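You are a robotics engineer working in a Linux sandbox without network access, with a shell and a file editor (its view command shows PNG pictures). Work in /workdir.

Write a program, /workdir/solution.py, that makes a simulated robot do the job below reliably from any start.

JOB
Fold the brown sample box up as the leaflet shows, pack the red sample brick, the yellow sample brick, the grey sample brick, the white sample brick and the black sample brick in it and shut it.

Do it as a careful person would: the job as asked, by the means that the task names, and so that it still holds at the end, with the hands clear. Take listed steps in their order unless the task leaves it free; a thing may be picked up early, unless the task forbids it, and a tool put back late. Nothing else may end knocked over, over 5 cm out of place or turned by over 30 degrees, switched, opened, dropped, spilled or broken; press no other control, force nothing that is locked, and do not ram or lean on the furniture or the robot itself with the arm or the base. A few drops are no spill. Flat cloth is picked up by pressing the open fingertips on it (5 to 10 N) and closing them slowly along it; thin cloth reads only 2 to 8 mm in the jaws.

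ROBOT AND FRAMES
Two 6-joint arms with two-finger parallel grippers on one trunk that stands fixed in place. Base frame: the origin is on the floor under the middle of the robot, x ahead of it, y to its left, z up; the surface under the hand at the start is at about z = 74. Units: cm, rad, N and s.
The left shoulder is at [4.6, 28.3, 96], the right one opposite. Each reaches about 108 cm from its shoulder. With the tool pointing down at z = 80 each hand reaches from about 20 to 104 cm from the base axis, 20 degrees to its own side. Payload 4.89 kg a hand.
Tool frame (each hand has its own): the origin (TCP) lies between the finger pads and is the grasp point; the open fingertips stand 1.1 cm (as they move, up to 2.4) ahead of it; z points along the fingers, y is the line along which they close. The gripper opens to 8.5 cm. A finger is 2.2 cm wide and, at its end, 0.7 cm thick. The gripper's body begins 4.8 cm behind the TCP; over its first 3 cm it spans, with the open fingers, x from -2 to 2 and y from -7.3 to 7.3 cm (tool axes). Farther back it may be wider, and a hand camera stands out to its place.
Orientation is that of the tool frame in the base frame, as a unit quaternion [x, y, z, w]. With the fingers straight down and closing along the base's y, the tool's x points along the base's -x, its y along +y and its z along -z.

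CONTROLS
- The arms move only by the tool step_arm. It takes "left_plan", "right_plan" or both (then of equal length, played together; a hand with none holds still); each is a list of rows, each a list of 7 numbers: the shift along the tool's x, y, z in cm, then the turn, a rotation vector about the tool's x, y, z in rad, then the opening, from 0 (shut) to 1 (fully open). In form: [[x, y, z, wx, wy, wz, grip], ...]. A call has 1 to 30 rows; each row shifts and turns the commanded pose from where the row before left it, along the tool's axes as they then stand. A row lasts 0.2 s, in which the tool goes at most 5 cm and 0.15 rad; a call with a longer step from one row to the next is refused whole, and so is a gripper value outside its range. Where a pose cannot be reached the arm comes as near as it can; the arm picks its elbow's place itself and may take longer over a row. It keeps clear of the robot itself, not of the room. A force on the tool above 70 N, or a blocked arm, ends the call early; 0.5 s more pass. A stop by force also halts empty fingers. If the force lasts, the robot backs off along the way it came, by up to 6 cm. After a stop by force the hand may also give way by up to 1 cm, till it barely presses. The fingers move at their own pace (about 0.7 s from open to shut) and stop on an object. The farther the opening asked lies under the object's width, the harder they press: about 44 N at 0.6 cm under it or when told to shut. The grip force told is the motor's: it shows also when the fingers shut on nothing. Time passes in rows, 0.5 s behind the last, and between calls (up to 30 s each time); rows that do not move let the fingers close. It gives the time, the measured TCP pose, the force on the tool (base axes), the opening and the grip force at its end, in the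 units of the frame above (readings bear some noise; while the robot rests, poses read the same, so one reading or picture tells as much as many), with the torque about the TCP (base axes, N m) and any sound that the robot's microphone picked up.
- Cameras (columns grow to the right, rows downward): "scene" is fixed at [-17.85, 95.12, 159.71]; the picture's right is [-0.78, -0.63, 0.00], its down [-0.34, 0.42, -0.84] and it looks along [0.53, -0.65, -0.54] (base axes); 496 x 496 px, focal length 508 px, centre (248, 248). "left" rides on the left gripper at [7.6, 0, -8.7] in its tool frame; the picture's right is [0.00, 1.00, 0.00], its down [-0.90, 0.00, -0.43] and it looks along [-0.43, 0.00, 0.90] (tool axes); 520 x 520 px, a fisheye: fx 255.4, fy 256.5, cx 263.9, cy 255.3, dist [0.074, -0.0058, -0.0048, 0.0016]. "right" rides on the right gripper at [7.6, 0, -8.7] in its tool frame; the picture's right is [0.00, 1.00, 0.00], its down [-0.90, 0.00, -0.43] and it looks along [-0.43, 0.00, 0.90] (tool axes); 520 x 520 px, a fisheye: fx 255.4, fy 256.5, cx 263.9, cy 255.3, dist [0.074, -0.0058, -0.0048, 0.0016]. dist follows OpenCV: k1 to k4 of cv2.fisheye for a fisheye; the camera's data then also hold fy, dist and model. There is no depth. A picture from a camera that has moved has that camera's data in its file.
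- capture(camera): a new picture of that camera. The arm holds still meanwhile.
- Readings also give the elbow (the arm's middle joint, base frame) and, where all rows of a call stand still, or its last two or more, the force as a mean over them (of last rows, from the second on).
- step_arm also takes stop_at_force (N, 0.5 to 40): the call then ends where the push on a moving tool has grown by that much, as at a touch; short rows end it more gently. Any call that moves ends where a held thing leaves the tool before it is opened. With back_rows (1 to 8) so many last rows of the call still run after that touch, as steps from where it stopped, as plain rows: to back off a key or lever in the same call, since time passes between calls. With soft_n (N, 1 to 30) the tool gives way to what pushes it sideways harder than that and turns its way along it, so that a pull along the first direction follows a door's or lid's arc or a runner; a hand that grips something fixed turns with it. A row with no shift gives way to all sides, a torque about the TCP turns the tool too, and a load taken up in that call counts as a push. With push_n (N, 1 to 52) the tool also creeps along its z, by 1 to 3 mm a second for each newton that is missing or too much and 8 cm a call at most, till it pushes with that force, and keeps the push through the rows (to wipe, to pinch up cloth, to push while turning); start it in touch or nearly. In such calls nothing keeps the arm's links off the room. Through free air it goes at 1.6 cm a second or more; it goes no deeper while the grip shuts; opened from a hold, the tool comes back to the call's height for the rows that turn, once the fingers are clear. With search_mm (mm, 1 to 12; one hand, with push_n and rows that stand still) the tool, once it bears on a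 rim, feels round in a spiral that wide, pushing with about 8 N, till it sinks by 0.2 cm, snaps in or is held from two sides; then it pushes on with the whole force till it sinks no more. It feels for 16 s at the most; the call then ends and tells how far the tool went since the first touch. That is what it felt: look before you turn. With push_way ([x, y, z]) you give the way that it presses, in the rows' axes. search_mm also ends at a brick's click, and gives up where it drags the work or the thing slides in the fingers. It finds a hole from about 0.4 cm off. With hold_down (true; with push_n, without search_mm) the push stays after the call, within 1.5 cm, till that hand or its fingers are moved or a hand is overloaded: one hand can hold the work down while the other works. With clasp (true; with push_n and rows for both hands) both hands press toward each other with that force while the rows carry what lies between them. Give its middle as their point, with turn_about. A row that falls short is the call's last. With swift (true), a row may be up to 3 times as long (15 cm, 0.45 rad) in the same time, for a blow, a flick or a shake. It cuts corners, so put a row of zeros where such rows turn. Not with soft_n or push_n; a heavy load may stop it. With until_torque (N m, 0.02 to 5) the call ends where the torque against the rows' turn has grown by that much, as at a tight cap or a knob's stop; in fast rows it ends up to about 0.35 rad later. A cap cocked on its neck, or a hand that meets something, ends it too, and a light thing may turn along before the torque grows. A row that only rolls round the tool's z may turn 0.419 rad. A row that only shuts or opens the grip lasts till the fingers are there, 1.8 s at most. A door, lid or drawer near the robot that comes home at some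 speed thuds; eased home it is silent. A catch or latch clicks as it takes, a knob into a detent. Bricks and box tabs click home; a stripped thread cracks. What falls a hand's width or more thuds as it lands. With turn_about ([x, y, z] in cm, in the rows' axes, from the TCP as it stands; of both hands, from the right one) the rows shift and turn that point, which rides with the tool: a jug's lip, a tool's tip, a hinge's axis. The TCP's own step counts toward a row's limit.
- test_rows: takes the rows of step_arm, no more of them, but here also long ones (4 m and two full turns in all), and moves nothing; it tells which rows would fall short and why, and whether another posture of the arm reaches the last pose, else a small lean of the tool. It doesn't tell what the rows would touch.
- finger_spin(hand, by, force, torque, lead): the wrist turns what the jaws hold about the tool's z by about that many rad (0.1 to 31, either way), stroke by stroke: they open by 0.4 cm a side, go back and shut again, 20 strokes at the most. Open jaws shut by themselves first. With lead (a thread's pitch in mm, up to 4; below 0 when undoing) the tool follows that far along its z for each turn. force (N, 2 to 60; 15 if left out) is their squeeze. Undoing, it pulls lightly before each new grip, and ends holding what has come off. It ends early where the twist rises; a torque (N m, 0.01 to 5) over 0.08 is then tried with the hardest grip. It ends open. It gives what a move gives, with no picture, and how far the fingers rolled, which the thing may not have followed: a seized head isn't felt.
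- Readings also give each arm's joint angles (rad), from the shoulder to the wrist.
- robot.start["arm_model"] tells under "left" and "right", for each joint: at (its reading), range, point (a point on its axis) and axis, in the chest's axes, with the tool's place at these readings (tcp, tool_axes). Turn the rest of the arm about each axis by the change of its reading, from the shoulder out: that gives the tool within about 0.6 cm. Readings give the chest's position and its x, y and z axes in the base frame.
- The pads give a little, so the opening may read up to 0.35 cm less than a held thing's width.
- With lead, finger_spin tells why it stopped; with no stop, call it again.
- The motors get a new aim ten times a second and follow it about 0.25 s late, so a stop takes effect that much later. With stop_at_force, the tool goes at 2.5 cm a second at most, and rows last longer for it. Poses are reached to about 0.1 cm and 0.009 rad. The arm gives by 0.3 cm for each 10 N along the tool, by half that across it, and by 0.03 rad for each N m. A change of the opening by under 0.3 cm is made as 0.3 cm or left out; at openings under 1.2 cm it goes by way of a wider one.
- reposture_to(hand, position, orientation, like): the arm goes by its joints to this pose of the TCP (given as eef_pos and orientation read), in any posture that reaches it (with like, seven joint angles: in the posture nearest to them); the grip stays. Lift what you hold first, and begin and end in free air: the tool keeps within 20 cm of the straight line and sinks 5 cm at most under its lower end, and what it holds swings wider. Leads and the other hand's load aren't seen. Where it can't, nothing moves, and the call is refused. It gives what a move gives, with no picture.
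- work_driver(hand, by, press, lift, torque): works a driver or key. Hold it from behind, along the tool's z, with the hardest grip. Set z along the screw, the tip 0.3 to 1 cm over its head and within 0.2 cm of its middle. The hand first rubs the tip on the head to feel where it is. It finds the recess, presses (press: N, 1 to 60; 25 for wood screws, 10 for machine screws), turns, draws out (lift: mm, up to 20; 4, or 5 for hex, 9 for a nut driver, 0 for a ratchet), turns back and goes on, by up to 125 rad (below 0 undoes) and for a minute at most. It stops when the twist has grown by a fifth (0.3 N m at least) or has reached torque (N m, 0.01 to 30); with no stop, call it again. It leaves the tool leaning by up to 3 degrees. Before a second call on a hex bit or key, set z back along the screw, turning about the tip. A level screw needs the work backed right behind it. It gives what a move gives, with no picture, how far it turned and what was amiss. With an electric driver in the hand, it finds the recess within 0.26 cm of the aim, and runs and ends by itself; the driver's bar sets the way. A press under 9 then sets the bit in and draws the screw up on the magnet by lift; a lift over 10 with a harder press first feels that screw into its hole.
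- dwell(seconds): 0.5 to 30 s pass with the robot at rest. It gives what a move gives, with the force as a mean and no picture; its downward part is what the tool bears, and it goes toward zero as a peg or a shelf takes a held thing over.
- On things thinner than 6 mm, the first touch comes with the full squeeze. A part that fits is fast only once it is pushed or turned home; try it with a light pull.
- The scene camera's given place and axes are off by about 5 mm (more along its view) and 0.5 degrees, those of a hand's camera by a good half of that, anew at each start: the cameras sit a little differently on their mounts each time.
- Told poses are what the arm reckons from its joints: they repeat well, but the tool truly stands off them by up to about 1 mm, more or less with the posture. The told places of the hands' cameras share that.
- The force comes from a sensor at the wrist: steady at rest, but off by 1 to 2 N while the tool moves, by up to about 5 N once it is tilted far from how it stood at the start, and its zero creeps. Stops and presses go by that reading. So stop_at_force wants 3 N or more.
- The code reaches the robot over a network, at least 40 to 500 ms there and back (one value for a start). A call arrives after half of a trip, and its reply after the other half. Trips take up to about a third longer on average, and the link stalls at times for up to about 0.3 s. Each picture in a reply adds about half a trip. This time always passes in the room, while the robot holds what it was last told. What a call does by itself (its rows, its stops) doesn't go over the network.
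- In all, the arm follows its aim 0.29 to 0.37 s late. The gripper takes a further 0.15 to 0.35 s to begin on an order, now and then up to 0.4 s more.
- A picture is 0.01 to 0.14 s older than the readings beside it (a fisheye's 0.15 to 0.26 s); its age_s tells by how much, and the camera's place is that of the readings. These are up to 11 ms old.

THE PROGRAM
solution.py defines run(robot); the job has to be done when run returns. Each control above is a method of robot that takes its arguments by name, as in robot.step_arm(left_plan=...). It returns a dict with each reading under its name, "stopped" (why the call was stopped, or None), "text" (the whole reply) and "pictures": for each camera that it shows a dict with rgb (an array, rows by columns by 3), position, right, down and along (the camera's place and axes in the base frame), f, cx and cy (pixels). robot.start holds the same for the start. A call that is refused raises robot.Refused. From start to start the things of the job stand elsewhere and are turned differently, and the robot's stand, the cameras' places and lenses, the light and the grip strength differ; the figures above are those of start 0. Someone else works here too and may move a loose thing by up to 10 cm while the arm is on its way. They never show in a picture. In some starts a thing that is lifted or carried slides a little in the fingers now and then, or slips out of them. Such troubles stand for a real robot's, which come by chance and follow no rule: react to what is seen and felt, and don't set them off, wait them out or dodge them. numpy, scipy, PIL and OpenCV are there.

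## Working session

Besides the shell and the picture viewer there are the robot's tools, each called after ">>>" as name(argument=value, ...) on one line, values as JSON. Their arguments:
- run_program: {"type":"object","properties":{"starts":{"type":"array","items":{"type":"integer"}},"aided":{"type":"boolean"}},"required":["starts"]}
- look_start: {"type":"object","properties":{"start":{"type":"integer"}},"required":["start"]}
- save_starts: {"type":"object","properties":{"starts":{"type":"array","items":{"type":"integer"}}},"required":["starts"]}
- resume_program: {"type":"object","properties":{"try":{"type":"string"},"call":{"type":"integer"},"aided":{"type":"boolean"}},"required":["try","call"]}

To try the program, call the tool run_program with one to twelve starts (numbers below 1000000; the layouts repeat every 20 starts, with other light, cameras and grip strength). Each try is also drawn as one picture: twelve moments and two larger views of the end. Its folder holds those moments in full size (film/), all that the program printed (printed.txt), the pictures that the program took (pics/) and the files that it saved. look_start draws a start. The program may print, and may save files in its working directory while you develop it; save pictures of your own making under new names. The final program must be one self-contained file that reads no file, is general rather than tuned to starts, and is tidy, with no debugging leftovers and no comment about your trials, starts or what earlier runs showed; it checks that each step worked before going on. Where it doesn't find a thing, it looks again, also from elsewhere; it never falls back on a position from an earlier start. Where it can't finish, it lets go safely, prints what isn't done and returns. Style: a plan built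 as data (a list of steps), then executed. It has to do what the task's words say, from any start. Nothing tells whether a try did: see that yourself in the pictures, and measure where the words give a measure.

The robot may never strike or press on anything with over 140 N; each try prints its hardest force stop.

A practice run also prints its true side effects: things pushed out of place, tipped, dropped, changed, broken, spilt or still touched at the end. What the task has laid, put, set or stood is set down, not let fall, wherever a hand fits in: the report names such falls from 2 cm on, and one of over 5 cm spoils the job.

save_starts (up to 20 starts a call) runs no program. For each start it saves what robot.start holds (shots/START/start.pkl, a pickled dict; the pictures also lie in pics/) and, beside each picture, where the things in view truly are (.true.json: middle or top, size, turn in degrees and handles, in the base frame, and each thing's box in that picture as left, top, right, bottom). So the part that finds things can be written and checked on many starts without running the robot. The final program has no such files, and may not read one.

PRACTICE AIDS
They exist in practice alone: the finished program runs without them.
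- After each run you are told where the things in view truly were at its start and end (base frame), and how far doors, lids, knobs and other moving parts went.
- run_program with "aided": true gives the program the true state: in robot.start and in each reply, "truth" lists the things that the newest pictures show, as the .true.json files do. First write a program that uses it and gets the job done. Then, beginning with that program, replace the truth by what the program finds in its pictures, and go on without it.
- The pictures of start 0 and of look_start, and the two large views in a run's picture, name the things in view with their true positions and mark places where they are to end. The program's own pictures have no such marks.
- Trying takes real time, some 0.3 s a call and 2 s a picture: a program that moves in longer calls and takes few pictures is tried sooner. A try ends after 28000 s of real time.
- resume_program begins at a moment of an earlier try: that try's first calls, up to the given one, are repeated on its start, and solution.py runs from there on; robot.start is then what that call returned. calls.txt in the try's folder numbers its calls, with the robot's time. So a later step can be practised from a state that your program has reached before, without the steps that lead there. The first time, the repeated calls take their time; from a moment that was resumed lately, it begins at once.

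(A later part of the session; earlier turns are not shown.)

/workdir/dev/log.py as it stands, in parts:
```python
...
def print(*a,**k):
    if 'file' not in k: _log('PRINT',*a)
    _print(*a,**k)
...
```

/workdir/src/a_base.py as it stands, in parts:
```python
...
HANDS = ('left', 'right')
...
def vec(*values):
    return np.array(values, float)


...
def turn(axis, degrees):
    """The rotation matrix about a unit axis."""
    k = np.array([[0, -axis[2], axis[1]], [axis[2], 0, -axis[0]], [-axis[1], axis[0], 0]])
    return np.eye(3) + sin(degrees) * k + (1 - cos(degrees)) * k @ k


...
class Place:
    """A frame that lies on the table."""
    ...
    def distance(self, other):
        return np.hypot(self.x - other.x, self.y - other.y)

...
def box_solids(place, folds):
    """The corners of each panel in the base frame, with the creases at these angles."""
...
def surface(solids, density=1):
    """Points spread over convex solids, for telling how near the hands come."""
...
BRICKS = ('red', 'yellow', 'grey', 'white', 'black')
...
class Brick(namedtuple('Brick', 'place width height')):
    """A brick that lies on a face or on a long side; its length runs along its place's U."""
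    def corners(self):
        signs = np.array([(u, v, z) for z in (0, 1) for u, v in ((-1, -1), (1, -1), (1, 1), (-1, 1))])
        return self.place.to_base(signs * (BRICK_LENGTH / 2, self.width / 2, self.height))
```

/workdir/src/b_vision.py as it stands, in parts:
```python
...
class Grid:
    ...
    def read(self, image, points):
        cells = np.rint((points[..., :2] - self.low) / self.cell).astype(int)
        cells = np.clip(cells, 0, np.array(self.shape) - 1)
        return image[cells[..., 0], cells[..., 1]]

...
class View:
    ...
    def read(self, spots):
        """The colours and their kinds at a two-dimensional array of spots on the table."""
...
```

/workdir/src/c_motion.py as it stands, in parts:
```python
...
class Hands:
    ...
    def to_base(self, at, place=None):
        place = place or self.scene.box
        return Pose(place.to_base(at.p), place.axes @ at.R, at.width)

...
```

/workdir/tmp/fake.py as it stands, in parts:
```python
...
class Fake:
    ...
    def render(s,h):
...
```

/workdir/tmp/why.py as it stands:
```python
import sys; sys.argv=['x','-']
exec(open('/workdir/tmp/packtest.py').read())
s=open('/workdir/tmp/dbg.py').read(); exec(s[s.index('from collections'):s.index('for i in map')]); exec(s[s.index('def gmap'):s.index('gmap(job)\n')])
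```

```bash
cd /workdir && export OMP_NUM_THREADS=1; cat > tmp/rand.py <<'E'
"""Dry runs on made-up layouts."""
import sys; ARGS=sys.argv[1:]
exec(open('/workdir/tmp/why.py').read())
F0=Fake
def poly(P): return cv2.convexHull(P[:,:2].astype(np.float32))
def inside(H,P): return min(cv2.pointPolygonTest(H,(float(x),float(y)),True) for x,y in P[:,:2])
class Fake(F0):
    def __init__(s,seed):
        rng=np.random.default_rng(seed); F0.__init__(s,seed%20); T=poly(s.table)
        while True:
            s.L=Place(rng.uniform(68,90),rng.uniform(18,50),rng.uniform(-103,-77))
            s.leaf=s.L.to_base(np.array([(u,v,z) for u in (-21,21) for v,z in ((-9.65,0),(9.65,0),(0,26.5))]))
            if inside(T,s.leaf)<-3: continue
            k=rng.random(); yaw=rng.uniform(-125,-65) if k<.45 else rng.uniform(55,115) if k<.7 else rng.uniform(-180,180)
            mid=vec(rng.uniform(41,72),rng.uniform(-18,11),0); s.box0=Place(*(mid-turn(Z,yaw)@V*6)[:2],yaw); P=surface(box_solids(s.box0,{}))
            if inside(T,P)<0 or max(cv2.pointPolygonTest(poly(s.leaf),(float(x),float(y)),True) for x,y in P[:,:2])>-0.5: continue
            s.bricks={}
            for n in BRICKS:
                for _ in range(200):
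                    p=Place(rng.uniform(27,82),rng.uniform(-46,-3) if n in BRICKS[:3] else rng.uniform(10,42),rng.uniform(0,180)); b=Brick(p,3,1.9); Q=surface([b.corners()])
                    if inside(T,Q)>2 and cdist(Q[:,:2],P[:,:2]).min()>2.5 and all(o.place.distance(p)>8.5 for o in s.bricks.values()) and max(cv2.pointPolygonTest(poly(s.leaf),(float(x),float(y)),True) for x,y in Q[:,:2])<-4: s.bricks[n]=b; break
            if len(s.bricks)==5: break
        s.leafpts=cKDTree(np.vstack([np.linspace(np.linspace(s.leaf[k],s.leaf[k+3],30),np.linspace(s.leaf[2],s.leaf[5],30),20).reshape(-1,3) for k in (0,1)]))
        s.start=dict(s.start,pictures={h:s.render(h) for h in HANDS}); s.near=99
        s.desc=f'box({s.box0.x:.0f},{s.box0.y:.0f},{s.box0.yaw:.0f}) leaf({s.L.x:.0f},{s.L.y:.0f},{s.L.yaw:.0f})'
def one(seed):
    r,job=dry(seed); print('      ',r.desc,flush=True); return r,job
for seed in (range(int(ARGS[0]),int(ARGS[1])) if ARGS else ()): one(seed)
E
(timeout 1500 python3 tmp/rand.py 1000 1030 > tmp/p1.txt 2>&1 &); (timeout 1500 python3 tmp/rand.py 1030 1060 > tmp/p2.txt 2>&1 &) ; sleep 570; cat tmp/p1.txt tmp/p2.txt | cut -c1-200 | paste -s | sed 's/\t       / /g; s/\t/\n/g'
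```

```text
1000 ok (1, 'left', 0, 0, -1) (51,-6,-90) (55,0,-180) (47,-11,-150) aside 0/0 leaf 3.3 box-leaf 10.4 sim 954s calls 478 pics 55 cpu 32 box(47,-7,-108) leaf(71,40,-91)
1001 ok (1, 'left', 0, 0, -1) (51,-14,-90) (55,0,-180) (47,-11,-150) aside 2/0 leaf 8.2 box-leaf 7.7 sim 992s calls 502 pics 57 cpu 33 box(51,-12,-111) leaf(75,36,-78)
1002 ok (1, 'left', 0, 0, -1) (51,-2,-90) (55,0,-180) (53,-11,-150) aside 1/1 leaf 2.9 box-leaf 11.5 sim 973s calls 487 pics 56 cpu 37 box(61,-3,-101) leaf(84,43,-91)
1003 ok (1, 'left', 0, 0, 1) (51,-10,-90) (55,0,-180) (47,-11,-150) aside 1/0 leaf 6.2 box-leaf 5.7 sim 978s calls 490 pics 56 cpu 32 box(55,-9,-127) leaf(79,30,-88)
1004 ok (1, 'right', 0, 0, 1) (51,-6,-90) (55,0,-180) (47,-11,-150) aside 1/0 leaf 5.7 box-leaf 11.0 sim 986s calls 490 pics 56 cpu 35 box(66,-6,110) leaf(73,44,-99)
1005 ok (-1, 'left', 0, 0, -1) (51,-10,-90) (55,0,-180) (47,-11,-150) aside 2/1 leaf 4.9 box-leaf 18.9 sim 1028s calls 512 pics 57 cpu 42 box(77,-12,105) leaf(70,48,-96)
1006 ok (-1, 'left', 0, 0, 1) (51,-18,-90) (55,0,-180) (47,-11,-150) aside 4/0 leaf -0.2 box-leaf 15.0 sim 1029s calls 533 pics 59 cpu 32 box(61,-16,52) leaf(70,48,-98)
1007 ok (-1, 'left', 0, 0, -1) (51,-10,-90) (55,0,-180) (47,-11,-150) aside 2/0 leaf 2.9 box-leaf 6.0 sim 1012s calls 509 pics 57 cpu 36 box(59,-9,72) leaf(74,34,-103)
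1008 ok (1, 'right', 0, 0, 1) (51,-2,-90) (55,0,-180) (47,-11,-150) aside 1/0 leaf 3.3 box-leaf 5.8 sim 1005s calls 495 pics 56 cpu 35 box(68,-0,174) leaf(72,44,-97)
1009 FAIL pack the red brick Trouble('the arms have no room to move brick')
    [('pack', 1741), ('put_aside', 1605), ('plan_move', 1590), ('choose', 23), ('choose', 821)] box(57,-20,71) leaf(74,38,-83)
1010 ok (1, 'right', 0, 0, 1) (51,-6,-90) (55,0,-180) (47,-11,-150) aside 2/0 leaf 3.9 box-leaf 13.1 sim 1000s calls 498 pics 57 cpu 33 box(66,-6,109) leaf(81,47,-82)
1011 ok (1, 'left', 0, 0, 1) (51,-10,-90) (55,0,-180) (47,-11,-150) aside 1/0 leaf 4.0 box-leaf 8.2 sim 1032s calls 505 pics 56 cpu 33 box(48,-3,-119) leaf(74,36,-97)
1012 ok (1, 'left', 0, 0, 1) (51,-10,-90) (55,0,-180) (47,-11,-150) aside 3/0 leaf 9.6 box-leaf 4.4 sim 1024s calls 518 pics 58 cpu 36 box(47,-3,-119) leaf(86,28,-94)
1013 ok (-1, 'left', 0, 40, 1) (51,2,-90) (55,0,-180) (47,-11,-150) aside 3/0 leaf 4.3 box-leaf 4.3 sim 1059s calls 525 pics 58 cpu 53 box(77,1,60) leaf(81,42,-89)
1014 ok (-1, 'left', 0, 0, 1) (51,-6,-90) (55,0,-180) (47,-11,-150) aside 2/0 leaf 8.6 box-leaf 7.0 sim 1044s calls 512 pics 57 cpu 33 box(64,-5,53) leaf(90,34,-97)
1030 ok (1, 'left', 0, 0, 1) (51,-2,-90) (55,0,-180) (47,-11,-150) aside 1/0 leaf 5.3 box-leaf 6.1 sim 982s calls 488 pics 56 cpu 32 box(64,-4,-116) leaf(74,40,-79)
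1031 ok (1, 'left', 0, 0, -1) (51,-14,-90) (55,0,180) (47,-11,-150) aside 1/0 leaf 5.6 box-leaf 3.6 sim 973s calls 490 pics 56 cpu 34 box(62,-16,-107) leaf(83,24,-85)
1032 ok (1, 'left', 0, 0, 1) (51,-2,-90) (55,0,180) (47,-11,-150) aside 1/0 leaf 8.2 box-leaf 3.5 sim 992s calls 496 pics 56 cpu 33 box(58,5,-110) leaf(84,37,-94)
1033 ok (1, 'right', 0, 0, 1) (51,-2,-90) (55,0,-180) (47,-11,-150) aside 2/0 leaf 3.9 box-leaf 7.4 sim 1006s calls 511 pics 60 cpu 35 box(74,-1,88) leaf(86,46,-79)
1034 ok (-1, 'left', 0, 0, -1) (51,-14,-90) (55,0,-180) (47,-11,-150) aside 3/0 leaf 6.5 box-leaf 4.3 sim 1026s calls 520 pics 58 cpu 38 box(70,-14,78) leaf(87,24,-86)
1035 ok (1, 'left', 0, 0, 1) (51,-2,-90) (55,0,-180) (47,-11,-150) aside 2/0 leaf 3.7 box-leaf 7.8 sim 1025s calls 505 pics 57 cpu 32 box(56,4,-108) leaf(69,45,-93)
1036 ok (-1, 'left', 0, 40, 1) (51,-18,-90) (51,0,-180) (47,-11,-150) aside 3/0 leaf 3.0 box-leaf 3.5 sim 1033s calls 519 pics 58 cpu 38 box(66,-19,62) leaf(71,32,-85)
1037 ok (1, 'left', 0, 0, -1) (51,-2,-90) (55,0,-180) (47,-11,-150) aside 1/0 leaf 11.3 box-leaf 14.6 sim 985s calls 494 pics 56 cpu 32 box(65,-3,-81) leaf(80,49,-92)
1038 ok (1, 'left', 0, 0, -1) (51,-14,-90) (55,0,-180) (47,-11,-150) aside 0/0 leaf 5.8 box-leaf 15.7 sim 940s calls 472 pics 55 cpu 30 box(50,-16,-76) leaf(80,42,-98)
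1039 ok (1, 'left', 0, 0, 1) (51,-2,-90) (55,0,-180) (47,-11,-150) aside 0/0 leaf 12.0 box-leaf 18.3 sim 982s calls 480 pics 55 cpu 30 box(63,-1,-114) leaf(89,49,-97)
1040 ok (1, 'left', 0, 0, 1) (51,-10,-90) (55,0,180) (47,-11,-150) aside 3/0 leaf 6.0 box-leaf 4.3 sim 1016s calls 523 pics 58 cpu 44 box(44,-4,-39) leaf(85,25,-78)
1041 ok (1, 'left', 0, 0, -1) (51,-2,-90) (55,0,180) (47,-11,-150) aside 3/0 leaf 13.0 box-leaf 2.1 sim 1002s calls 516 pics 58 cpu 36 box(51,7,-85) leaf(88,31,-80)
1042 ok (1, 'left', 0, 0, 1) (51,-18,-90) (51,0,-180) (53,-11,-150) aside 1/0 leaf 4.2 box-leaf 4.7 sim 980s calls 490 pics 56 cpu 33 box(63,-18,-72) leaf(81,26,-103)
1043 ok (1, 'left', 0, 0, -1) (51,-14,-90) (55,0,-180) (47,-11,-150) aside 1/0 leaf 6.6 box-leaf 7.6 sim 956s calls 488 pics 56 cpu 30 box(51,-12,-75) leaf(86,30,-84)
1044 FAIL fold one side wall up Trouble('the arms have no room to start side')
    [('fold_first_side', 1621), ('plan_start', 1530), ('choose', 23), ('choose', 821)] box(72,2,101) leaf(68,45,-102)
1045 ok (1, 'right', 0, 0, 1) (51,-6,-90) (55,0,-180) (47,-11,-150) aside 3/1 leaf 10.8 box-leaf 2.8 sim 1055s calls 525 pics 58 cpu 48 box(64,-7,100) leaf(87,28,-84)
```

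```bash
cd /workdir && cat tmp/p1.txt tmp/p2.txt | cut -c1-220 | tail -80; ps aux | grep rand.py | head
```

```text
1000 ok (1, 'left', 0, 0, -1) (51,-6,-90) (55,0,-180) (47,-11,-150) aside 0/0 leaf 3.3 box-leaf 10.4 sim 954s calls 478 pics 55 cpu 32
       box(47,-7,-108) leaf(71,40,-91)
1001 ok (1, 'left', 0, 0, -1) (51,-14,-90) (55,0,-180) (47,-11,-150) aside 2/0 leaf 8.2 box-leaf 7.7 sim 992s calls 502 pics 57 cpu 33
       box(51,-12,-111) leaf(75,36,-78)
1002 ok (1, 'left', 0, 0, -1) (51,-2,-90) (55,0,-180) (53,-11,-150) aside 1/1 leaf 2.9 box-leaf 11.5 sim 973s calls 487 pics 56 cpu 37
       box(61,-3,-101) leaf(84,43,-91)
1003 ok (1, 'left', 0, 0, 1) (51,-10,-90) (55,0,-180) (47,-11,-150) aside 1/0 leaf 6.2 box-leaf 5.7 sim 978s calls 490 pics 56 cpu 32
       box(55,-9,-127) leaf(79,30,-88)
1004 ok (1, 'right', 0, 0, 1) (51,-6,-90) (55,0,-180) (47,-11,-150) aside 1/0 leaf 5.7 box-leaf 11.0 sim 986s calls 490 pics 56 cpu 35
       box(66,-6,110) leaf(73,44,-99)
1005 ok (-1, 'left', 0, 0, -1) (51,-10,-90) (55,0,-180) (47,-11,-150) aside 2/1 leaf 4.9 box-leaf 18.9 sim 1028s calls 512 pics 57 cpu 42
       box(77,-12,105) leaf(70,48,-96)
1006 ok (-1, 'left', 0, 0, 1) (51,-18,-90) (55,0,-180) (47,-11,-150) aside 4/0 leaf -0.2 box-leaf 15.0 sim 1029s calls 533 pics 59 cpu 32
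       box(61,-16,52) leaf(70,48,-98)
1007 ok (-1, 'left', 0, 0, -1) (51,-10,-90) (55,0,-180) (47,-11,-150) aside 2/0 leaf 2.9 box-leaf 6.0 sim 1012s calls 509 pics 57 cpu 36
       box(59,-9,72) leaf(74,34,-103)
1008 ok (1, 'right', 0, 0, 1) (51,-2,-90) (55,0,-180) (47,-11,-150) aside 1/0 leaf 3.3 box-leaf 5.8 sim 1005s calls 495 pics 56 cpu 35
       box(68,-0,174) leaf(72,44,-97)
1009 FAIL pack the red brick Trouble('the arms have no room to move brick')
    [('pack', 1741), ('put_aside', 1605), ('plan_move', 1590), ('choose', 23), ('choose', 821)]
       box(57,-20,71) leaf(74,38,-83)
1010 ok (1, 'right', 0, 0, 1) (51,-6,-90) (55,0,-180) (47,-11,-150) aside 2/0 leaf 3.9 box-leaf 13.1 sim 1000s calls 498 pics 57 cpu 33
       box(66,-6,109) leaf(81,47,-82)
1011 ok (1, 'left', 0, 0, 1) (51,-10,-90) (55,0,-180) (47,-11,-150) aside 1/0 leaf 4.0 box-leaf 8.2 sim 1032s calls 505 pics 56 cpu 33
       box(48,-3,-119) leaf(74,36,-97)
1012 ok (1, 'left', 0, 0, 1) (51,-10,-90) (55,0,-180) (47,-11,-150) aside 3/0 leaf 9.6 box-leaf 4.4 sim 1024s calls 518 pics 58 cpu 36
       box(47,-3,-119) leaf(86,28,-94)
1013 ok (-1, 'left', 0, 40, 1) (51,2,-90) (55,0,-180) (47,-11,-150) aside 3/0 leaf 4.3 box-leaf 4.3 sim 1059s calls 525 pics 58 cpu 53
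       box(77,1,60) leaf(81,42,-89)
1014 ok (-1, 'left', 0, 0, 1) (51,-6,-90) (55,0,-180) (47,-11,-150) aside 2/0 leaf 8.6 box-leaf 7.0 sim 1044s calls 512 pics 57 cpu 33
       box(64,-5,53) leaf(90,34,-97)
1015 ok (1, 'left', 0, 0, -1) (51,-2,-90) (55,0,-180) (47,-11,-150) aside 2/0 leaf 10.6 box-leaf 4.7 sim 1007s calls 502 pics 57 cpu 36
       box(61,-1,-76) leaf(83,40,-87)
1030 ok (1, 'left', 0, 0, 1) (51,-2,-90) (55,0,-180) (47,-11,-150) aside 1/0 leaf 5.3 box-leaf 6.1 sim 982s calls 488 pics 56 cpu 32
       box(64,-4,-116) leaf(74,40,-79)
1031 ok (1, 'left', 0, 0, -1) (51,-14,-90) (55,0,180) (47,-11,-150) aside 1/0 leaf 5.6 box-leaf 3.6 sim 973s calls 490 pics 56 cpu 34
       box(62,-16,-107) leaf(83,24,-85)
1032 ok (1, 'left', 0, 0, 1) (51,-2,-90) (55,0,180) (47,-11,-150) aside 1/0 leaf 8.2 box-leaf 3.5 sim 992s calls 496 pics 56 cpu 33
       box(58,5,-110) leaf(84,37,-94)
1033 ok (1, 'right', 0, 0, 1) (51,-2,-90) (55,0,-180) (47,-11,-150) aside 2/0 leaf 3.9 box-leaf 7.4 sim 1006s calls 511 pics 60 cpu 35
       box(74,-1,88) leaf(86,46,-79)
1034 ok (-1, 'left', 0, 0, -1) (51,-14,-90) (55,0,-180) (47,-11,-150) aside 3/0 leaf 6.5 box-leaf 4.3 sim 1026s calls 520 pics 58 cpu 38
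       box(70,-14,78) leaf(87,24,-86)
1035 ok (1, 'left', 0, 0, 1) (51,-2,-90) (55,0,-180) (47,-11,-150) aside 2/0 leaf 3.7 box-leaf 7.8 sim 1025s calls 505 pics 57 cpu 32
       box(56,4,-108) leaf(69,45,-93)
1036 ok (-1, 'left', 0, 40, 1) (51,-18,-90) (51,0,-180) (47,-11,-150) aside 3/0 leaf 3.0 box-leaf 3.5 sim 1033s calls 519 pics 58 cpu 38
       box(66,-19,62) leaf(71,32,-85)
1037 ok (1, 'left', 0, 0, -1) (51,-2,-90) (55,0,-180) (47,-11,-150) aside 1/0 leaf 11.3 box-leaf 14.6 sim 985s calls 494 pics 56 cpu 32
       box(65,-3,-81) leaf(80,49,-92)
1038 ok (1, 'left', 0, 0, -1) (51,-14,-90) (55,0,-180) (47,-11,-150) aside 0/0 leaf 5.8 box-leaf 15.7 sim 940s calls 472 pics 55 cpu 30
       box(50,-16,-76) leaf(80,42,-98)
1039 ok (1, 'left', 0, 0, 1) (51,-2,-90) (55,0,-180) (47,-11,-150) aside 0/0 leaf 12.0 box-leaf 18.3 sim 982s calls 480 pics 55 cpu 30
       box(63,-1,-114) leaf(89,49,-97)
1040 ok (1, 'left', 0, 0, 1) (51,-10,-90) (55,0,180) (47,-11,-150) aside 3/0 leaf 6.0 box-leaf 4.3 sim 1016s calls 523 pics 58 cpu 44
       box(44,-4,-39) leaf(85,25,-78)
1041 ok (1, 'left', 0, 0, -1) (51,-2,-90) (55,0,180) (47,-11,-150) aside 3/0 leaf 13.0 box-leaf 2.1 sim 1002s calls 516 pics 58 cpu 36
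       box(51,7,-85) leaf(88,31,-80)
1042 ok (1, 'left', 0, 0, 1) (51,-18,-90) (51,0,-180) (53,-11,-150) aside 1/0 leaf 4.2 box-leaf 4.7 sim 980s calls 490 pics 56 cpu 33
       box(63,-18,-72) leaf(81,26,-103)
1043 ok (1, 'left', 0, 0, -1) (51,-14,-90) (55,0,-180) (47,-11,-150) aside 1/0 leaf 6.6 box-leaf 7.6 sim 956s calls 488 pics 56 cpu 30
       box(51,-12,-75) leaf(86,30,-84)
1044 FAIL fold one side wall up Trouble('the arms have no room to start side')
    [('fold_first_side', 1621), ('plan_start', 1530), ('choose', 23), ('choose', 821)]
       box(72,2,101) leaf(68,45,-102)
1045 ok (1, 'right', 0, 0, 1) (51,-6,-90) (55,0,-180) (47,-11,-150) aside 3/1 leaf 10.8 box-leaf 2.8 sim 1055s calls 525 pics 58 cpu 48
       box(64,-7,100) leaf(87,28,-84)
1046 ok (1, 'left', 0, 0, 1) (51,-6,-90) (55,0,-180) (47,-11,-150) aside 2/1 leaf 2.9 box-leaf 16.6 sim 1001s calls 506 pics 57 cpu 35
       box(60,-8,-122) leaf(84,44,-96)
agent     8521  0.0  0.0   7696  3220 ?        S    08:25   0:00 timeout 1500 python3 tmp/rand.py 1000 1030
agent     8523  0.0  0.0   7696  3232 ?        S    08:25   0:00 timeout 1500 python3 tmp/rand.py 1030 1060
agent     8555  0.0  0.0   4320  2608 ?        S    08:35   0:00 grep rand.py
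```

```bash
cd /workdir && cat src/e_job.py
```

```text
# ------------------------------------------------------------- rehearsals of whole stages, for planning

def start_side(hands, side, holder, v, swing, flip):
    """Folds a side wall wherever the blank lies."""
    press_floor(hands, holder, vec(-3 * side, v, 0), turn(Z, swing) @ (-side * U))
    fold_side(hands, OTHER[holder], side, v, flip)


def move_blank(hands, hand, side, flip, places):
    park(hands, OTHER[hand])
    pinch_side(hands, hand, side, flip)
    carry(hands, hand, places)
    let_go(hands, hand)


def form_tray(hands, place, first_side):
    """All that is done with the box at the work place, up to the packing."""
    hands.scene.box = place
    if hands.scene.room_at(place) < 0:
        raise Trouble('no room for the blank')
    hands.scene.folds[SIDE[first_side] + ' side'] = 84
    start_side(hands, -first_side, SIDE[first_side], 0, 0, first_side)
    for side in (-1, 1):
        for hand in sorted(HANDS, key=lambda name: -hands.aims[name].p[2]):
            park(hands, hand)
        pinch_side(hands, SIDE[-side], -side)
        for end in (-1, 1):
            fold_ear(hands, SIDE[side], side, end)
    roll_front(hands, 'right', 'left')
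    draw_tabs_down(hands, 'right')
    seat_front(hands, 'right')
    raise_back(hands, 'right', 'left', 1)


def fold_wing(hands, side, slant, width=1.85):
    if hands.scene.folds.get(SIDE[side] + ' wing', 0) < 62:
        bend_flange(hands, 'right', side, slant, 130)
    crimp_wing(hands, 'right', side, slant, width)


def work_on_lid(hands, places, side, slant):
    """Takes the box to where a wing is folded; after the right wing the lid is shut there too."""
    if hands.scene.room_at(places[-1]) < 0:
        raise Trouble('no room for the box')
    carry(hands, 'left', places)
    fold_wing(hands, side, slant)
    if side > 0:
        bend_flange(hands, 'right', 0, 60, 115)
        park(hands, 'right')
        let_go(hands, 'left')
        shut_lid(hands, 'right', 'left')


# ----------------------------------------------------------------------------------- the job

WORK_PLACES = [Place(x, y, yaw) for x in (47, 51, 55, 59) for y in range(2, -35, -4) for yaw in (-90, -102, -114)]
WING_PLACES = {
    -1: [Place(x, y, yaw) for yaw in (180, -170) for y in (0, -6, -12, -18) for x in (55, 59, 51)],
    1: [Place(x, y, yaw) for yaw in (-150, -140) for y in (-11, -16, -21) for x in (47, 50, 53, 56)],
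}
SEARCH_SPOTS = [(x, y) for y in (20, -20, 42, -42) for x in (42, 68)]
LID_ANGLES = {'back wall': range(31, 88, 8), 'lid': range(0, 95, 2)}
SLOTS = [Place(u, 0.3, 90) for u in (-6.4, -3.2, 0, 3.2, 6.4)]


class Job:
    """The steps of the job and their checks. Each raises Trouble where something is amiss."""

    def __init__(self, robot):
        self.robot, self.scene = robot, Scene()
        self.hands = Hands(robot, self.scene)
        self.cameras = {hand: Camera() for hand in HANDS}
        self.holding = {}
        self.first_side = self.start_options = self.work_place = self.keep_out = self.slant = None

    # ---- looking

    def capture(self, hand):
        picture = self.hands.call(self.robot.capture, camera=hand)['pictures'][hand]
        return View(picture, self.cameras[hand], self.hands.spheres())

    def look(self, hand, point, heights, yaw=0.0, slants=(0,)):
        """A view of a point from above, or slanted along the yaw, or from as near to that as the hand can get."""
        aside = vec(0, 1 if hand == 'left' else -1, 0)
        rolls = sorted((yaw, yaw + 180), key=lambda roll: -sin(roll) * aside[1] - cos(roll))
        leans = [turn(turn(Z, yaw) @ V, slant) for slant in slants]
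        self.hands.perform(hover, [(hand, vec(*point[:2], 0) + height * lean @ Z + shift * aside, roll, lean)
                                   for height in heights for shift in (0, 5, 11) for lean in leans
                                   for roll in (*rolls, rolls[0] + 60, rolls[0] - 60)], enough=1)
        return self.capture(hand)

    def note_bricks(self, views):
        """Takes in where the views show loose bricks, and gives their names."""
        scene, found = self.scene, {}
        for _, name, brick in sorted((seen for view in views for seen in find_bricks(view, scene)), key=lambda s: s[0]):
            if scene.ground.inside(brick.place.origin) > 0 and scene.ground.clearance(brick.place.origin) > 0:
                found[name] = brick
        scene.bricks.update(found)
        return found

    def see(self, hand, unsure=None, slants=(0,)):
        """Finds the box again; unsure names the creases that may stand at any of the angles given."""
        scene, unsure = self.scene, unsure or {}
        choices = [dict(zip(unsure, angles)) for angles in itertools.product(*unsure.values())]
        doubts = {name: 10 if name in unsure else 4 for name in (*scene.folds, *unsure)
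                  if name.endswith(('side', 'wing', 'back wall', 'lid', 'flap'))}
        for heights in ((30, 38), (42, 48)):
            view = self.look(hand, np.vstack(scene.solids()).mean(0), heights, scene.box.yaw, slants)
            for search in (False, True):
                place = scene.box
                if search:
                    place = search_box([view], scene.folds, place, 14, place.yaw + np.arange(-60, 61, 3))
                rough = search_folds(view, place, scene.folds, choices)
                place, folds, agreeing = fit_box([view], place, {**scene.folds, **rough}, doubts)
                folds.update(search_folds(view, place, folds, [rough, {name: folds[name] for name in rough}]))
                if agreeing > 20 and misfit(view, box_solids(place, folds), scene.ground) < 12:
                    scene.box = place
                    scene.folds.update({name: folds[name] for name in folds
                                        if name in unsure or name.endswith(('side', 'back wall', 'lid'))})
                    self.note_bricks([view])
                    return view
        raise Trouble('the box does not look as it should')

    def measure(self, hand, name, low, high, angles=range(0, 121, 5)):
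        self.see(hand, {name: angles})
        if not low <= self.scene.folds[name] <= high:
            raise Trouble(f'the {name} stands at {self.scene.folds[name]:.0f} degrees')

    def search_for(self, name):
        """Looks from one place after another until a brick is seen."""
        for x, y in SEARCH_SPOTS:
            hand = 'left' if y > 0 else 'right'
            self.free(OTHER[hand])
            if name in self.note_bricks([self.look(hand, (x, y), (40, 48))]):
                return
        raise Trouble(f'the {name} brick is not to be seen')

    def survey(self):
        """Finds the table, what stands on it, the blank and the bricks; the blank shows how the cameras sit."""
        scene, hands, cameras = self.scene, self.hands, list(self.cameras.values())
        first, views = [self.capture(hand) for hand in HANDS], []
        for hand in HANDS:
            hands.rise(hand, 34)
        for hand in sorted(HANDS, key=lambda name: -abs(hands.aims[name].p[1])):
            park(hands, hand)
        for hand, side in zip(HANDS, (1, -1)):
            for x, y, roll in ((52, 38, 90), (52, 10, 90), (48, 8, 0), (70, 14, 0)):
                hands.perform(hover, [(hand, vec(x, y * side, 45), roll * side * flip) for flip in (1, -1)])
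                views.append(self.capture(hand))
            park(hands, hand)
        place = search_box(views, {}, Place(55, 0, 0), 45, range(0, 360, 4))
        scene.box = fit_box(views, place, {}, {}, cameras)[0]
        scene.ground = Ground(first + views, scene.solids())
        self.note_bricks(views)
        for hand in HANDS:
            for yaw in (0, 90):
                views.append(self.look(hand, scene.box.to_base(4 * V), (30 + yaw / 15, 44), scene.box.yaw + yaw))
            park(hands, hand)
        scene.box, _, agreeing = fit_box(views, scene.box, {}, {}, cameras)
        if agreeing < 500 or max(misfit(view, scene.solids(), scene.ground) for view in views) > 25:
            raise Trouble('the views of the blank disagree')

    def check_bricks(self):
        for name in BRICKS:
            if name not in self.scene.bricks:
                self.find_brick(name)

    # ---- holding

    def release(self, hand):
        """Ends a hold, once the other hand is out of the way."""
        if hand in self.holding:
            park(self.hands, OTHER[hand])
            if self.holding.pop(hand) != 'floor':
                let_go(self.hands, hand)
            self.hands.rise(hand, 10)

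    def free(self, hand):
        self.release(hand)
        park(self.hands, hand)

    def hold_side(self, side):
        """Has the hand on that side pinch the side wall, while the other one has just seen the box."""
        holder = SIDE[side]
        if self.holding.get(holder) != 'side':
            self.free(OTHER[holder])
            self.release(holder)
            self.see(holder)
            self.holding[holder] = 'side'
            pinch_side(self.hands, holder, side)
            self.see(OTHER[holder])

    def hold_front(self):
        if self.holding.get('left') != 'front':
            self.free('right')
            self.release('left')
            self.see('left')
            self.holding['left'] = 'front'
            pinch_front(self.hands, 'left')

    def withdraw(self):
        """Sets down what is held, lets go and takes both hands away."""
        hands = self.hands
        for hand in HANDS:
            hands.settle(hand)
            if hand not in self.holding and hands.aims[hand].width < hands.opening(hand) - 0.6:
                hands.play({hand: [shifted(hands.aims[hand], Z * (TABLE - tip_of(hands.aims[hand])[2]))]}, 1,
                           stop_at_force=5)
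                hands.grip(hand, hands.opening(hand) + 1)
        for hand in sorted(HANDS, key=lambda name: (name in self.holding, -hands.aims[name].p[2])):
            self.free(hand)

    # ---- making room

    def plan_start(self):
        """Chooses the side wall to begin with and the work place, and marks the space that this takes."""
        scene, hands = self.scene, self.hands
        for hand in HANDS:
            self.free(hand)
        options = [(side, holder, v, swing, flip) for v, swing in ((0, 0), (0, 40), (0, -40), (4, 0), (-4, 0))
                   for side in (1, -1) for holder in HANDS for flip in (1, -1)]
        bricks, scene.bricks = scene.bricks, {}
        try:
            self.start_options = hands.choose(start_side, options, enough=3)
            self.first_side = side = self.start_options[0]
            places = sorted(WORK_PLACES, key=lambda at: at.distance(scene.box) + 2 * abs(at.x - 52) + abs(at.yaw + 90))
            self.work_place = hands.choose(form_tray, [(place, side) for place in places], enough=1)[0]
            start = hands.rehearse(start_side, *self.start_options)
            swept = start.swept + hands.rehearse(form_tray, self.work_place, side).swept
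            for hand in sorted(HANDS, key=lambda name: name == self.start_options[1]):
                park(start, hand)
            places = start.choose(move_blank, self.carry_options(), enough=1)[-1]
        finally:
            scene.bricks = bricks
        grid, spheres = scene.ground.grid, np.vstack(swept)
        taken = grid.draw([corners for place in [scene.box] + places for corners in box_solids(place, {})])
        taken |= grid.draw([self.work_place.to_base(np.array([(u, v, 0) for u in (-18, 18) for v in (11, 31)]))])
        for x, y, z, radius in spheres[spheres[:, 2] - spheres[:, 3] < TABLE + 2.5]:
            taken |= grid.draw([vec(x, y) + radius * np.array([(1, 1), (1, -1), (-1, 1), (-1, -1)])])
        self.keep_out = grid.distance_to(taken)

    def carry_options(self):
        start, goal = self.scene.box, self.work_place
        spin = wrap(goal.yaw - start.yaw)
        ways = [way(start, goal, turning, middle)
                for middle in (None, (goal.x, goal.y), (start.x, start.y), (goal.x, goal.y - 10),
                               (goal.x - 6, goal.y - 16))
                for turning in ([spin] if abs(spin) < 120 else [spin, spin - np.copysign(360, spin)])]
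        return [(hand, self.first_side, flip, places) for places in ways
                for hand in (SIDE[self.first_side], SIDE[-self.first_side]) for flip in (-1, 1)]

    def bricks_in_the_way(self):
        grid = self.scene.ground.grid
        return [name for name, brick in self.scene.bricks.items()
                if grid.read(self.keep_out, surface([brick.corners()])).min() < 1.2]

    def find_brick(self, name):
        """Looks at a brick from close by, and for it where it is no longer there. Gives the hand that is over it."""
        scene = self.scene
        for _ in range(4):
            if name not in scene.bricks:
                self.search_for(name)
            known = scene.bricks[name].place
            hand = 'left' if known.y > 0 else 'right'
            self.free(OTHER[hand])
            self.release(hand)
            if name not in self.note_bricks([self.look(hand, known.origin, (24, 32, 42), known.yaw + 90)]):
                del scene.bricks[name]
            elif scene.bricks[name].place.distance(known) < 4:
                return hand
        raise Trouble(f'the {name} brick is not to be found')

    def plan_move(self, hand, name, places, axes, side=0):
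        """The arguments of move_brick to one of the places: with that hand if it can, and upright if it can."""
        def options(leans):
            fitting = [grasp for jaws in axes for lean in leans for grasp in grasps(self.scene, name, jaws, lean)]
            return [(mover, name, grasp, Place(place.x, place.y, place.yaw + spin), side)
                    for mover in (hand, OTHER[hand]) for place in places for grasp in fitting for spin in (0, 180)]

        others = self.scene.raised_points(without=name)
        try:
            return self.hands.choose(move_brick, options((0,)), enough=3, avoid=others)
        except Trouble:
            return self.hands.choose(move_brick, options(() if side else (22, -22)), avoid=others)

    def put_aside(self, name, keep_out, wish=None):
        """Moves a brick to a free spot, as near to the place wished for, or else to its own, as may be."""
        scene, grid, hand = self.scene, self.scene.ground.grid, self.find_brick(name)
        points, wish = grid.points(), wish or scene.bricks[name].place
        free = (keep_out > 6) & (scene.ground.to_edge > 7)
        for other, brick in scene.bricks.items():
            if other != name:
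                free &= np.linalg.norm(points - brick.place.origin[:2], axis=-1) > 10.5
        spots = points[free & (points[..., 0] > 32) & (np.linalg.norm(points, axis=-1) < 85)]
        spots = spots[scene.ground.clearance(np.insert(spots, 2, TABLE, axis=1)) > 10]
        costs = np.linalg.norm(spots - wish.origin[:2], axis=-1)
        costs += 30 * ((spots[:, 1] > scene.box.y) != (wish.y > scene.box.y))
        places = [Place(*spot, wish.yaw) for spot in spots[np.argsort(costs)][:600:100]]
        move_brick(self.hands, *self.plan_move(hand, name, places, (U, V)))

    def make_room(self):
        """Moves the bricks aside that lie where the blank or the hands will be."""
        for _ in range(2 * len(BRICKS)):
            for name in self.bricks_in_the_way()[:1]:
                self.put_aside(name, self.keep_out)
        if self.bricks_in_the_way():
            raise Trouble('bricks are still in the way')

    # ---- the tray

    def fold_first_side(self):
        scene = self.scene
        for _ in range(4):
            if self.start_options is None:
                self.plan_start()
            planned = scene.box
            self.make_room()
            side, holder, v, swing, flip = self.start_options
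            self.free(OTHER[holder])
            self.see(holder, {SIDE[side] + ' side': range(0, 121, 5)})
            if scene.box.near(planned, 1.5, 4) and not self.bricks_in_the_way():
                press_floor(self.hands, holder, vec(-3 * side, v, 0), turn(Z, swing) @ (-side * U))
                self.holding[holder] = 'floor'
                self.see(OTHER[holder])
                if scene.box.near(planned, 1.5, 4):
                    return fold_side(self.hands, OTHER[holder], side, v, flip)
            self.start_options = None
        raise Trouble('the blank does not stay where it was seen')

    def check_first_side(self):
        self.measure(OTHER[self.start_options[1]], SIDE[self.first_side] + ' side', 76, 100)

    def bring_to_work_place(self):
        for hand in HANDS:
            self.release(hand)
        self.make_room()
        hand, side, flip, _ = self.hands.choose(move_blank, self.carry_options(), enough=1)
        self.free(OTHER[hand])
        self.see(hand)
        options = [option for option in self.carry_options() if option[0] == hand]
        self.holding[hand] = 'side'
        self.hands.perform(move_blank, options, enough=1)
        del self.holding[hand]
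        self.see(hand)

    def check_work_place(self):
        if not self.scene.box.near(self.work_place, 2.5, 7):
            raise Trouble('the blank is not at the work place')

    def fold_second_side(self):
        side = -self.first_side
        self.make_room()
        self.free(SIDE[side])
        self.see(SIDE[-side], {SIDE[side] + ' side': range(0, 121, 5)})
        press_floor(self.hands, SIDE[-side], vec(-3 * side, 0, 0), -side * U)
        self.holding[SIDE[-side]] = 'floor'
        self.see(SIDE[side])
        fold_side(self.hands, SIDE[side], side, 0, -side)

    def check_second_side(self):
        self.measure(SIDE[-self.first_side], SIDE[-self.first_side] + ' side', 76, 100)

    def fold_ear(self, side, end):
        self.hold_side(-side)
        fold_ear(self.hands, SIDE[side], side, end)

    def check_ear(self, side, end):
        self.measure(SIDE[side], f'{SIDE[side]} {"back" if end > 0 else "front"} ear', 70, 120, range(3, 121, 10))

    def roll_front(self):
        hands = self.hands
        self.hold_side(-1)
        hands.clicks = 0
        roll_front(hands, 'right', 'left')
        self.scene.folds.update({'left side': 90, 'right side': 90})
        for width in (0.6, 0, 0.7):
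            draw_tabs_down(hands, 'right', width)
            seat_front(hands, 'right')
            if hands.clicks >= 2:
                return
            hands.move('right', [astride_front(8, 3.2)] * 3 + [astride_front(1.6, 3.2)])
        raise Trouble('the tabs did not click')

    def check_front(self):
        self.see('right')

    def raise_back(self):
        self.hold_side(-1)
        raise_back(self.hands, 'right', 'left', 1)

    def check_back(self):
        self.measure('right', 'back wall', 28, 60, range(0, 91, 4))

    # ---- packing

    def see_tray(self):
        self.release('left')
        hand = min(HANDS, key=lambda name: np.linalg.norm(self.hands.aims[name].p - self.scene.box.origin))
        self.free(OTHER[hand])
        return self.see(hand)

    def choose_slot(self, name):
        """The side by which a brick comes in, and its slot. The row grows outward, so no brick passes over another."""
        scene = self.scene
        own = scene.side_of(scene.bricks[name])
        free = [slot for slot in SLOTS if all(brick.place is not slot for brick in scene.packed.values())]
        if not scene.packed:
            return own, SLOTS[::-own][sum(scene.side_of(brick) == own for brick in scene.bricks.values()) - 1]
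        for side in (own, -own):
            open_end = list(itertools.takewhile(lambda slot: slot in free, SLOTS[::-side]))
            if open_end:
                return side, open_end[-1]
        return own, free[0]

    def plan_packing(self, name):
        """The slot for a brick and the move there."""
        scene, hand = self.scene, self.find_brick(name)
        if scene.in_tray(scene.bricks[name]):
            raise Trouble(f'the {name} brick has fallen into the tray')
        side, slot = self.choose_slot(name)
        return slot, self.plan_move(hand, name, [scene.box.locate(slot)], (U,), side)

    def pack(self, last):
        """Packs the bricks up to this one. One that can't go straight to its slot is first laid beside the box."""
        scene, grid = self.scene, self.scene.ground.grid
        self.see_tray()
        for name in BRICKS[:BRICKS.index(last) + 1]:
            if name not in scene.packed:
                try:
                    slot, move = self.plan_packing(name)
                except Trouble:
                    if name not in scene.bricks:
                        raise
                    beside = scene.box.locate(Place(18 * self.choose_slot(name)[0], 0, 90))
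                    self.put_aside(name, grid.distance_to(grid.draw(scene.solids())), beside)
                    slot, move = self.plan_packing(name)
                move_brick(self.hands, *move)
                scene.packed[name] = scene.bricks.pop(name)._replace(place=slot)

    def check_packed(self, _):
        scene, view = self.scene, self.see_tray()
        for name in list(scene.packed):
            top = scene.packed_corners(name)[4:]
            points = np.linspace(*np.linspace(top[[0, 3]], top[[1, 2]], 11)[1:-1].swapaxes(0, 1), 11)[[3, 7]]
            kinds = view.read(view.cast(points.reshape(-1, 3))[None])[1]
            if np.isin(kinds, (BRICK_KINDS[name], UNSEEN)).mean() < 0.7:
                scene.bricks[name] = scene.packed.pop(name)._replace(place=Place(*top.mean(0)[:2], scene.box.yaw + 90))
                raise Trouble(f'the {name} brick is not in its place')

    # ---- the lid

    def place_for_wing(self, side):
        scene = self.scene
        self.hold_front()
        self.free('right')
        options = [(way(scene.box, place, wrap(place.yaw - scene.box.yaw)), side, slant)
                   for place in WING_PLACES[side] for slant in ((40, 48) if side < 0 else (52, 44))]
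        places, _, self.slant = self.hands.choose(work_on_lid, options, enough=0.5)
        carry(self.hands, 'left', places)
        self.hands.press('left', -24 * Z, 5, hold_down=True)
        self.see('right')

    def fold_wing(self, side):
        self.place_for_wing(side)
        fold_wing(self.hands, side, self.slant)

    def check_wing(self, side):
        self.measure('right', SIDE[side] + ' wing', 84, 105)

    def fold_flap(self):
        if not self.holding:
            self.place_for_wing(1)
        bend_flange(self.hands, 'right', 0, 60, 115)

    def check_flap(self):
        self.measure('right', 'flap', 45, 80)

    def shut_lid(self):
        self.release('left')
        self.see('right', LID_ANGLES if 'lid' in self.scene.folds else None)
        self.scene.folds.setdefault('lid', 0)
        park(self.hands, 'right')
        shut_lid(self.hands, 'right', 'left')

    def check_shut(self):
        self.free('left')
        self.hands.wait(3)
        self.see('right', LID_ANGLES, slants=(40, -40))
        slope = 180 - self.scene.folds['back wall'] - self.scene.folds['lid']
        if slope > 4:
            raise Trouble(f'the lid stands open by {slope:.0f} degrees')


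Step = namedtuple('Step', 'name action check arguments', defaults=(None, ()))

PLAN = [
    Step('find the blank and the bricks', Job.survey, Job.check_bricks),
    Step('fold one side wall up', Job.fold_first_side, Job.check_first_side),
    Step('bring the blank in front of the robot', Job.bring_to_work_place, Job.check_work_place),
    Step('fold the other side wall up', Job.fold_second_side, Job.check_second_side),
    *[Step(f'fold the {SIDE[side]} {end_name} ear in', Job.fold_ear, Job.check_ear, (side, end))
      for side in (-1, 1) for end, end_name in ((-1, 'front'), (1, 'back'))],
    Step('fold the front wall up and over, and click its tabs home', Job.roll_front, Job.check_front),
    Step('fold the back wall up', Job.raise_back, Job.check_back),
    *[Step(f'pack the {name} brick', Job.pack, Job.check_packed, (name,)) for name in BRICKS],
    *[Step(f'fold the {SIDE[side]} wing in', Job.fold_wing, Job.check_wing, (side,)) for side in (-1, 1)],
    Step('fold the flap in', Job.fold_flap, Job.check_flap),
    Step('shut the lid', Job.shut_lid, Job.check_shut),
    Step('take the hands away', Job.withdraw),
]


def attempt(job, step, tries=6):
    """Does a step and checks it; after a failure the hands let go and it is tried again."""
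    for _ in range(tries):
        try:
            step.action(job, *step.arguments)
            if step.check:
                step.check(job, *step.arguments)
            return True
        except (Trouble, job.robot.Refused) as trouble:
            print(f'Could not {step.name}: {trouble}.')
        try:
            job.withdraw()
        except (Trouble, job.robot.Refused) as trouble:
            print(f'Could not take the hands away: {trouble}.')
    return False


def run(robot):
    job = Job(robot)
    for index, step in enumerate(PLAN):
        if not attempt(job, step):
            print('Not done: ' + '; '.join(left.name for left in PLAN[index:]) + '.')
            return
    print('The box is folded, packed and shut.')
```

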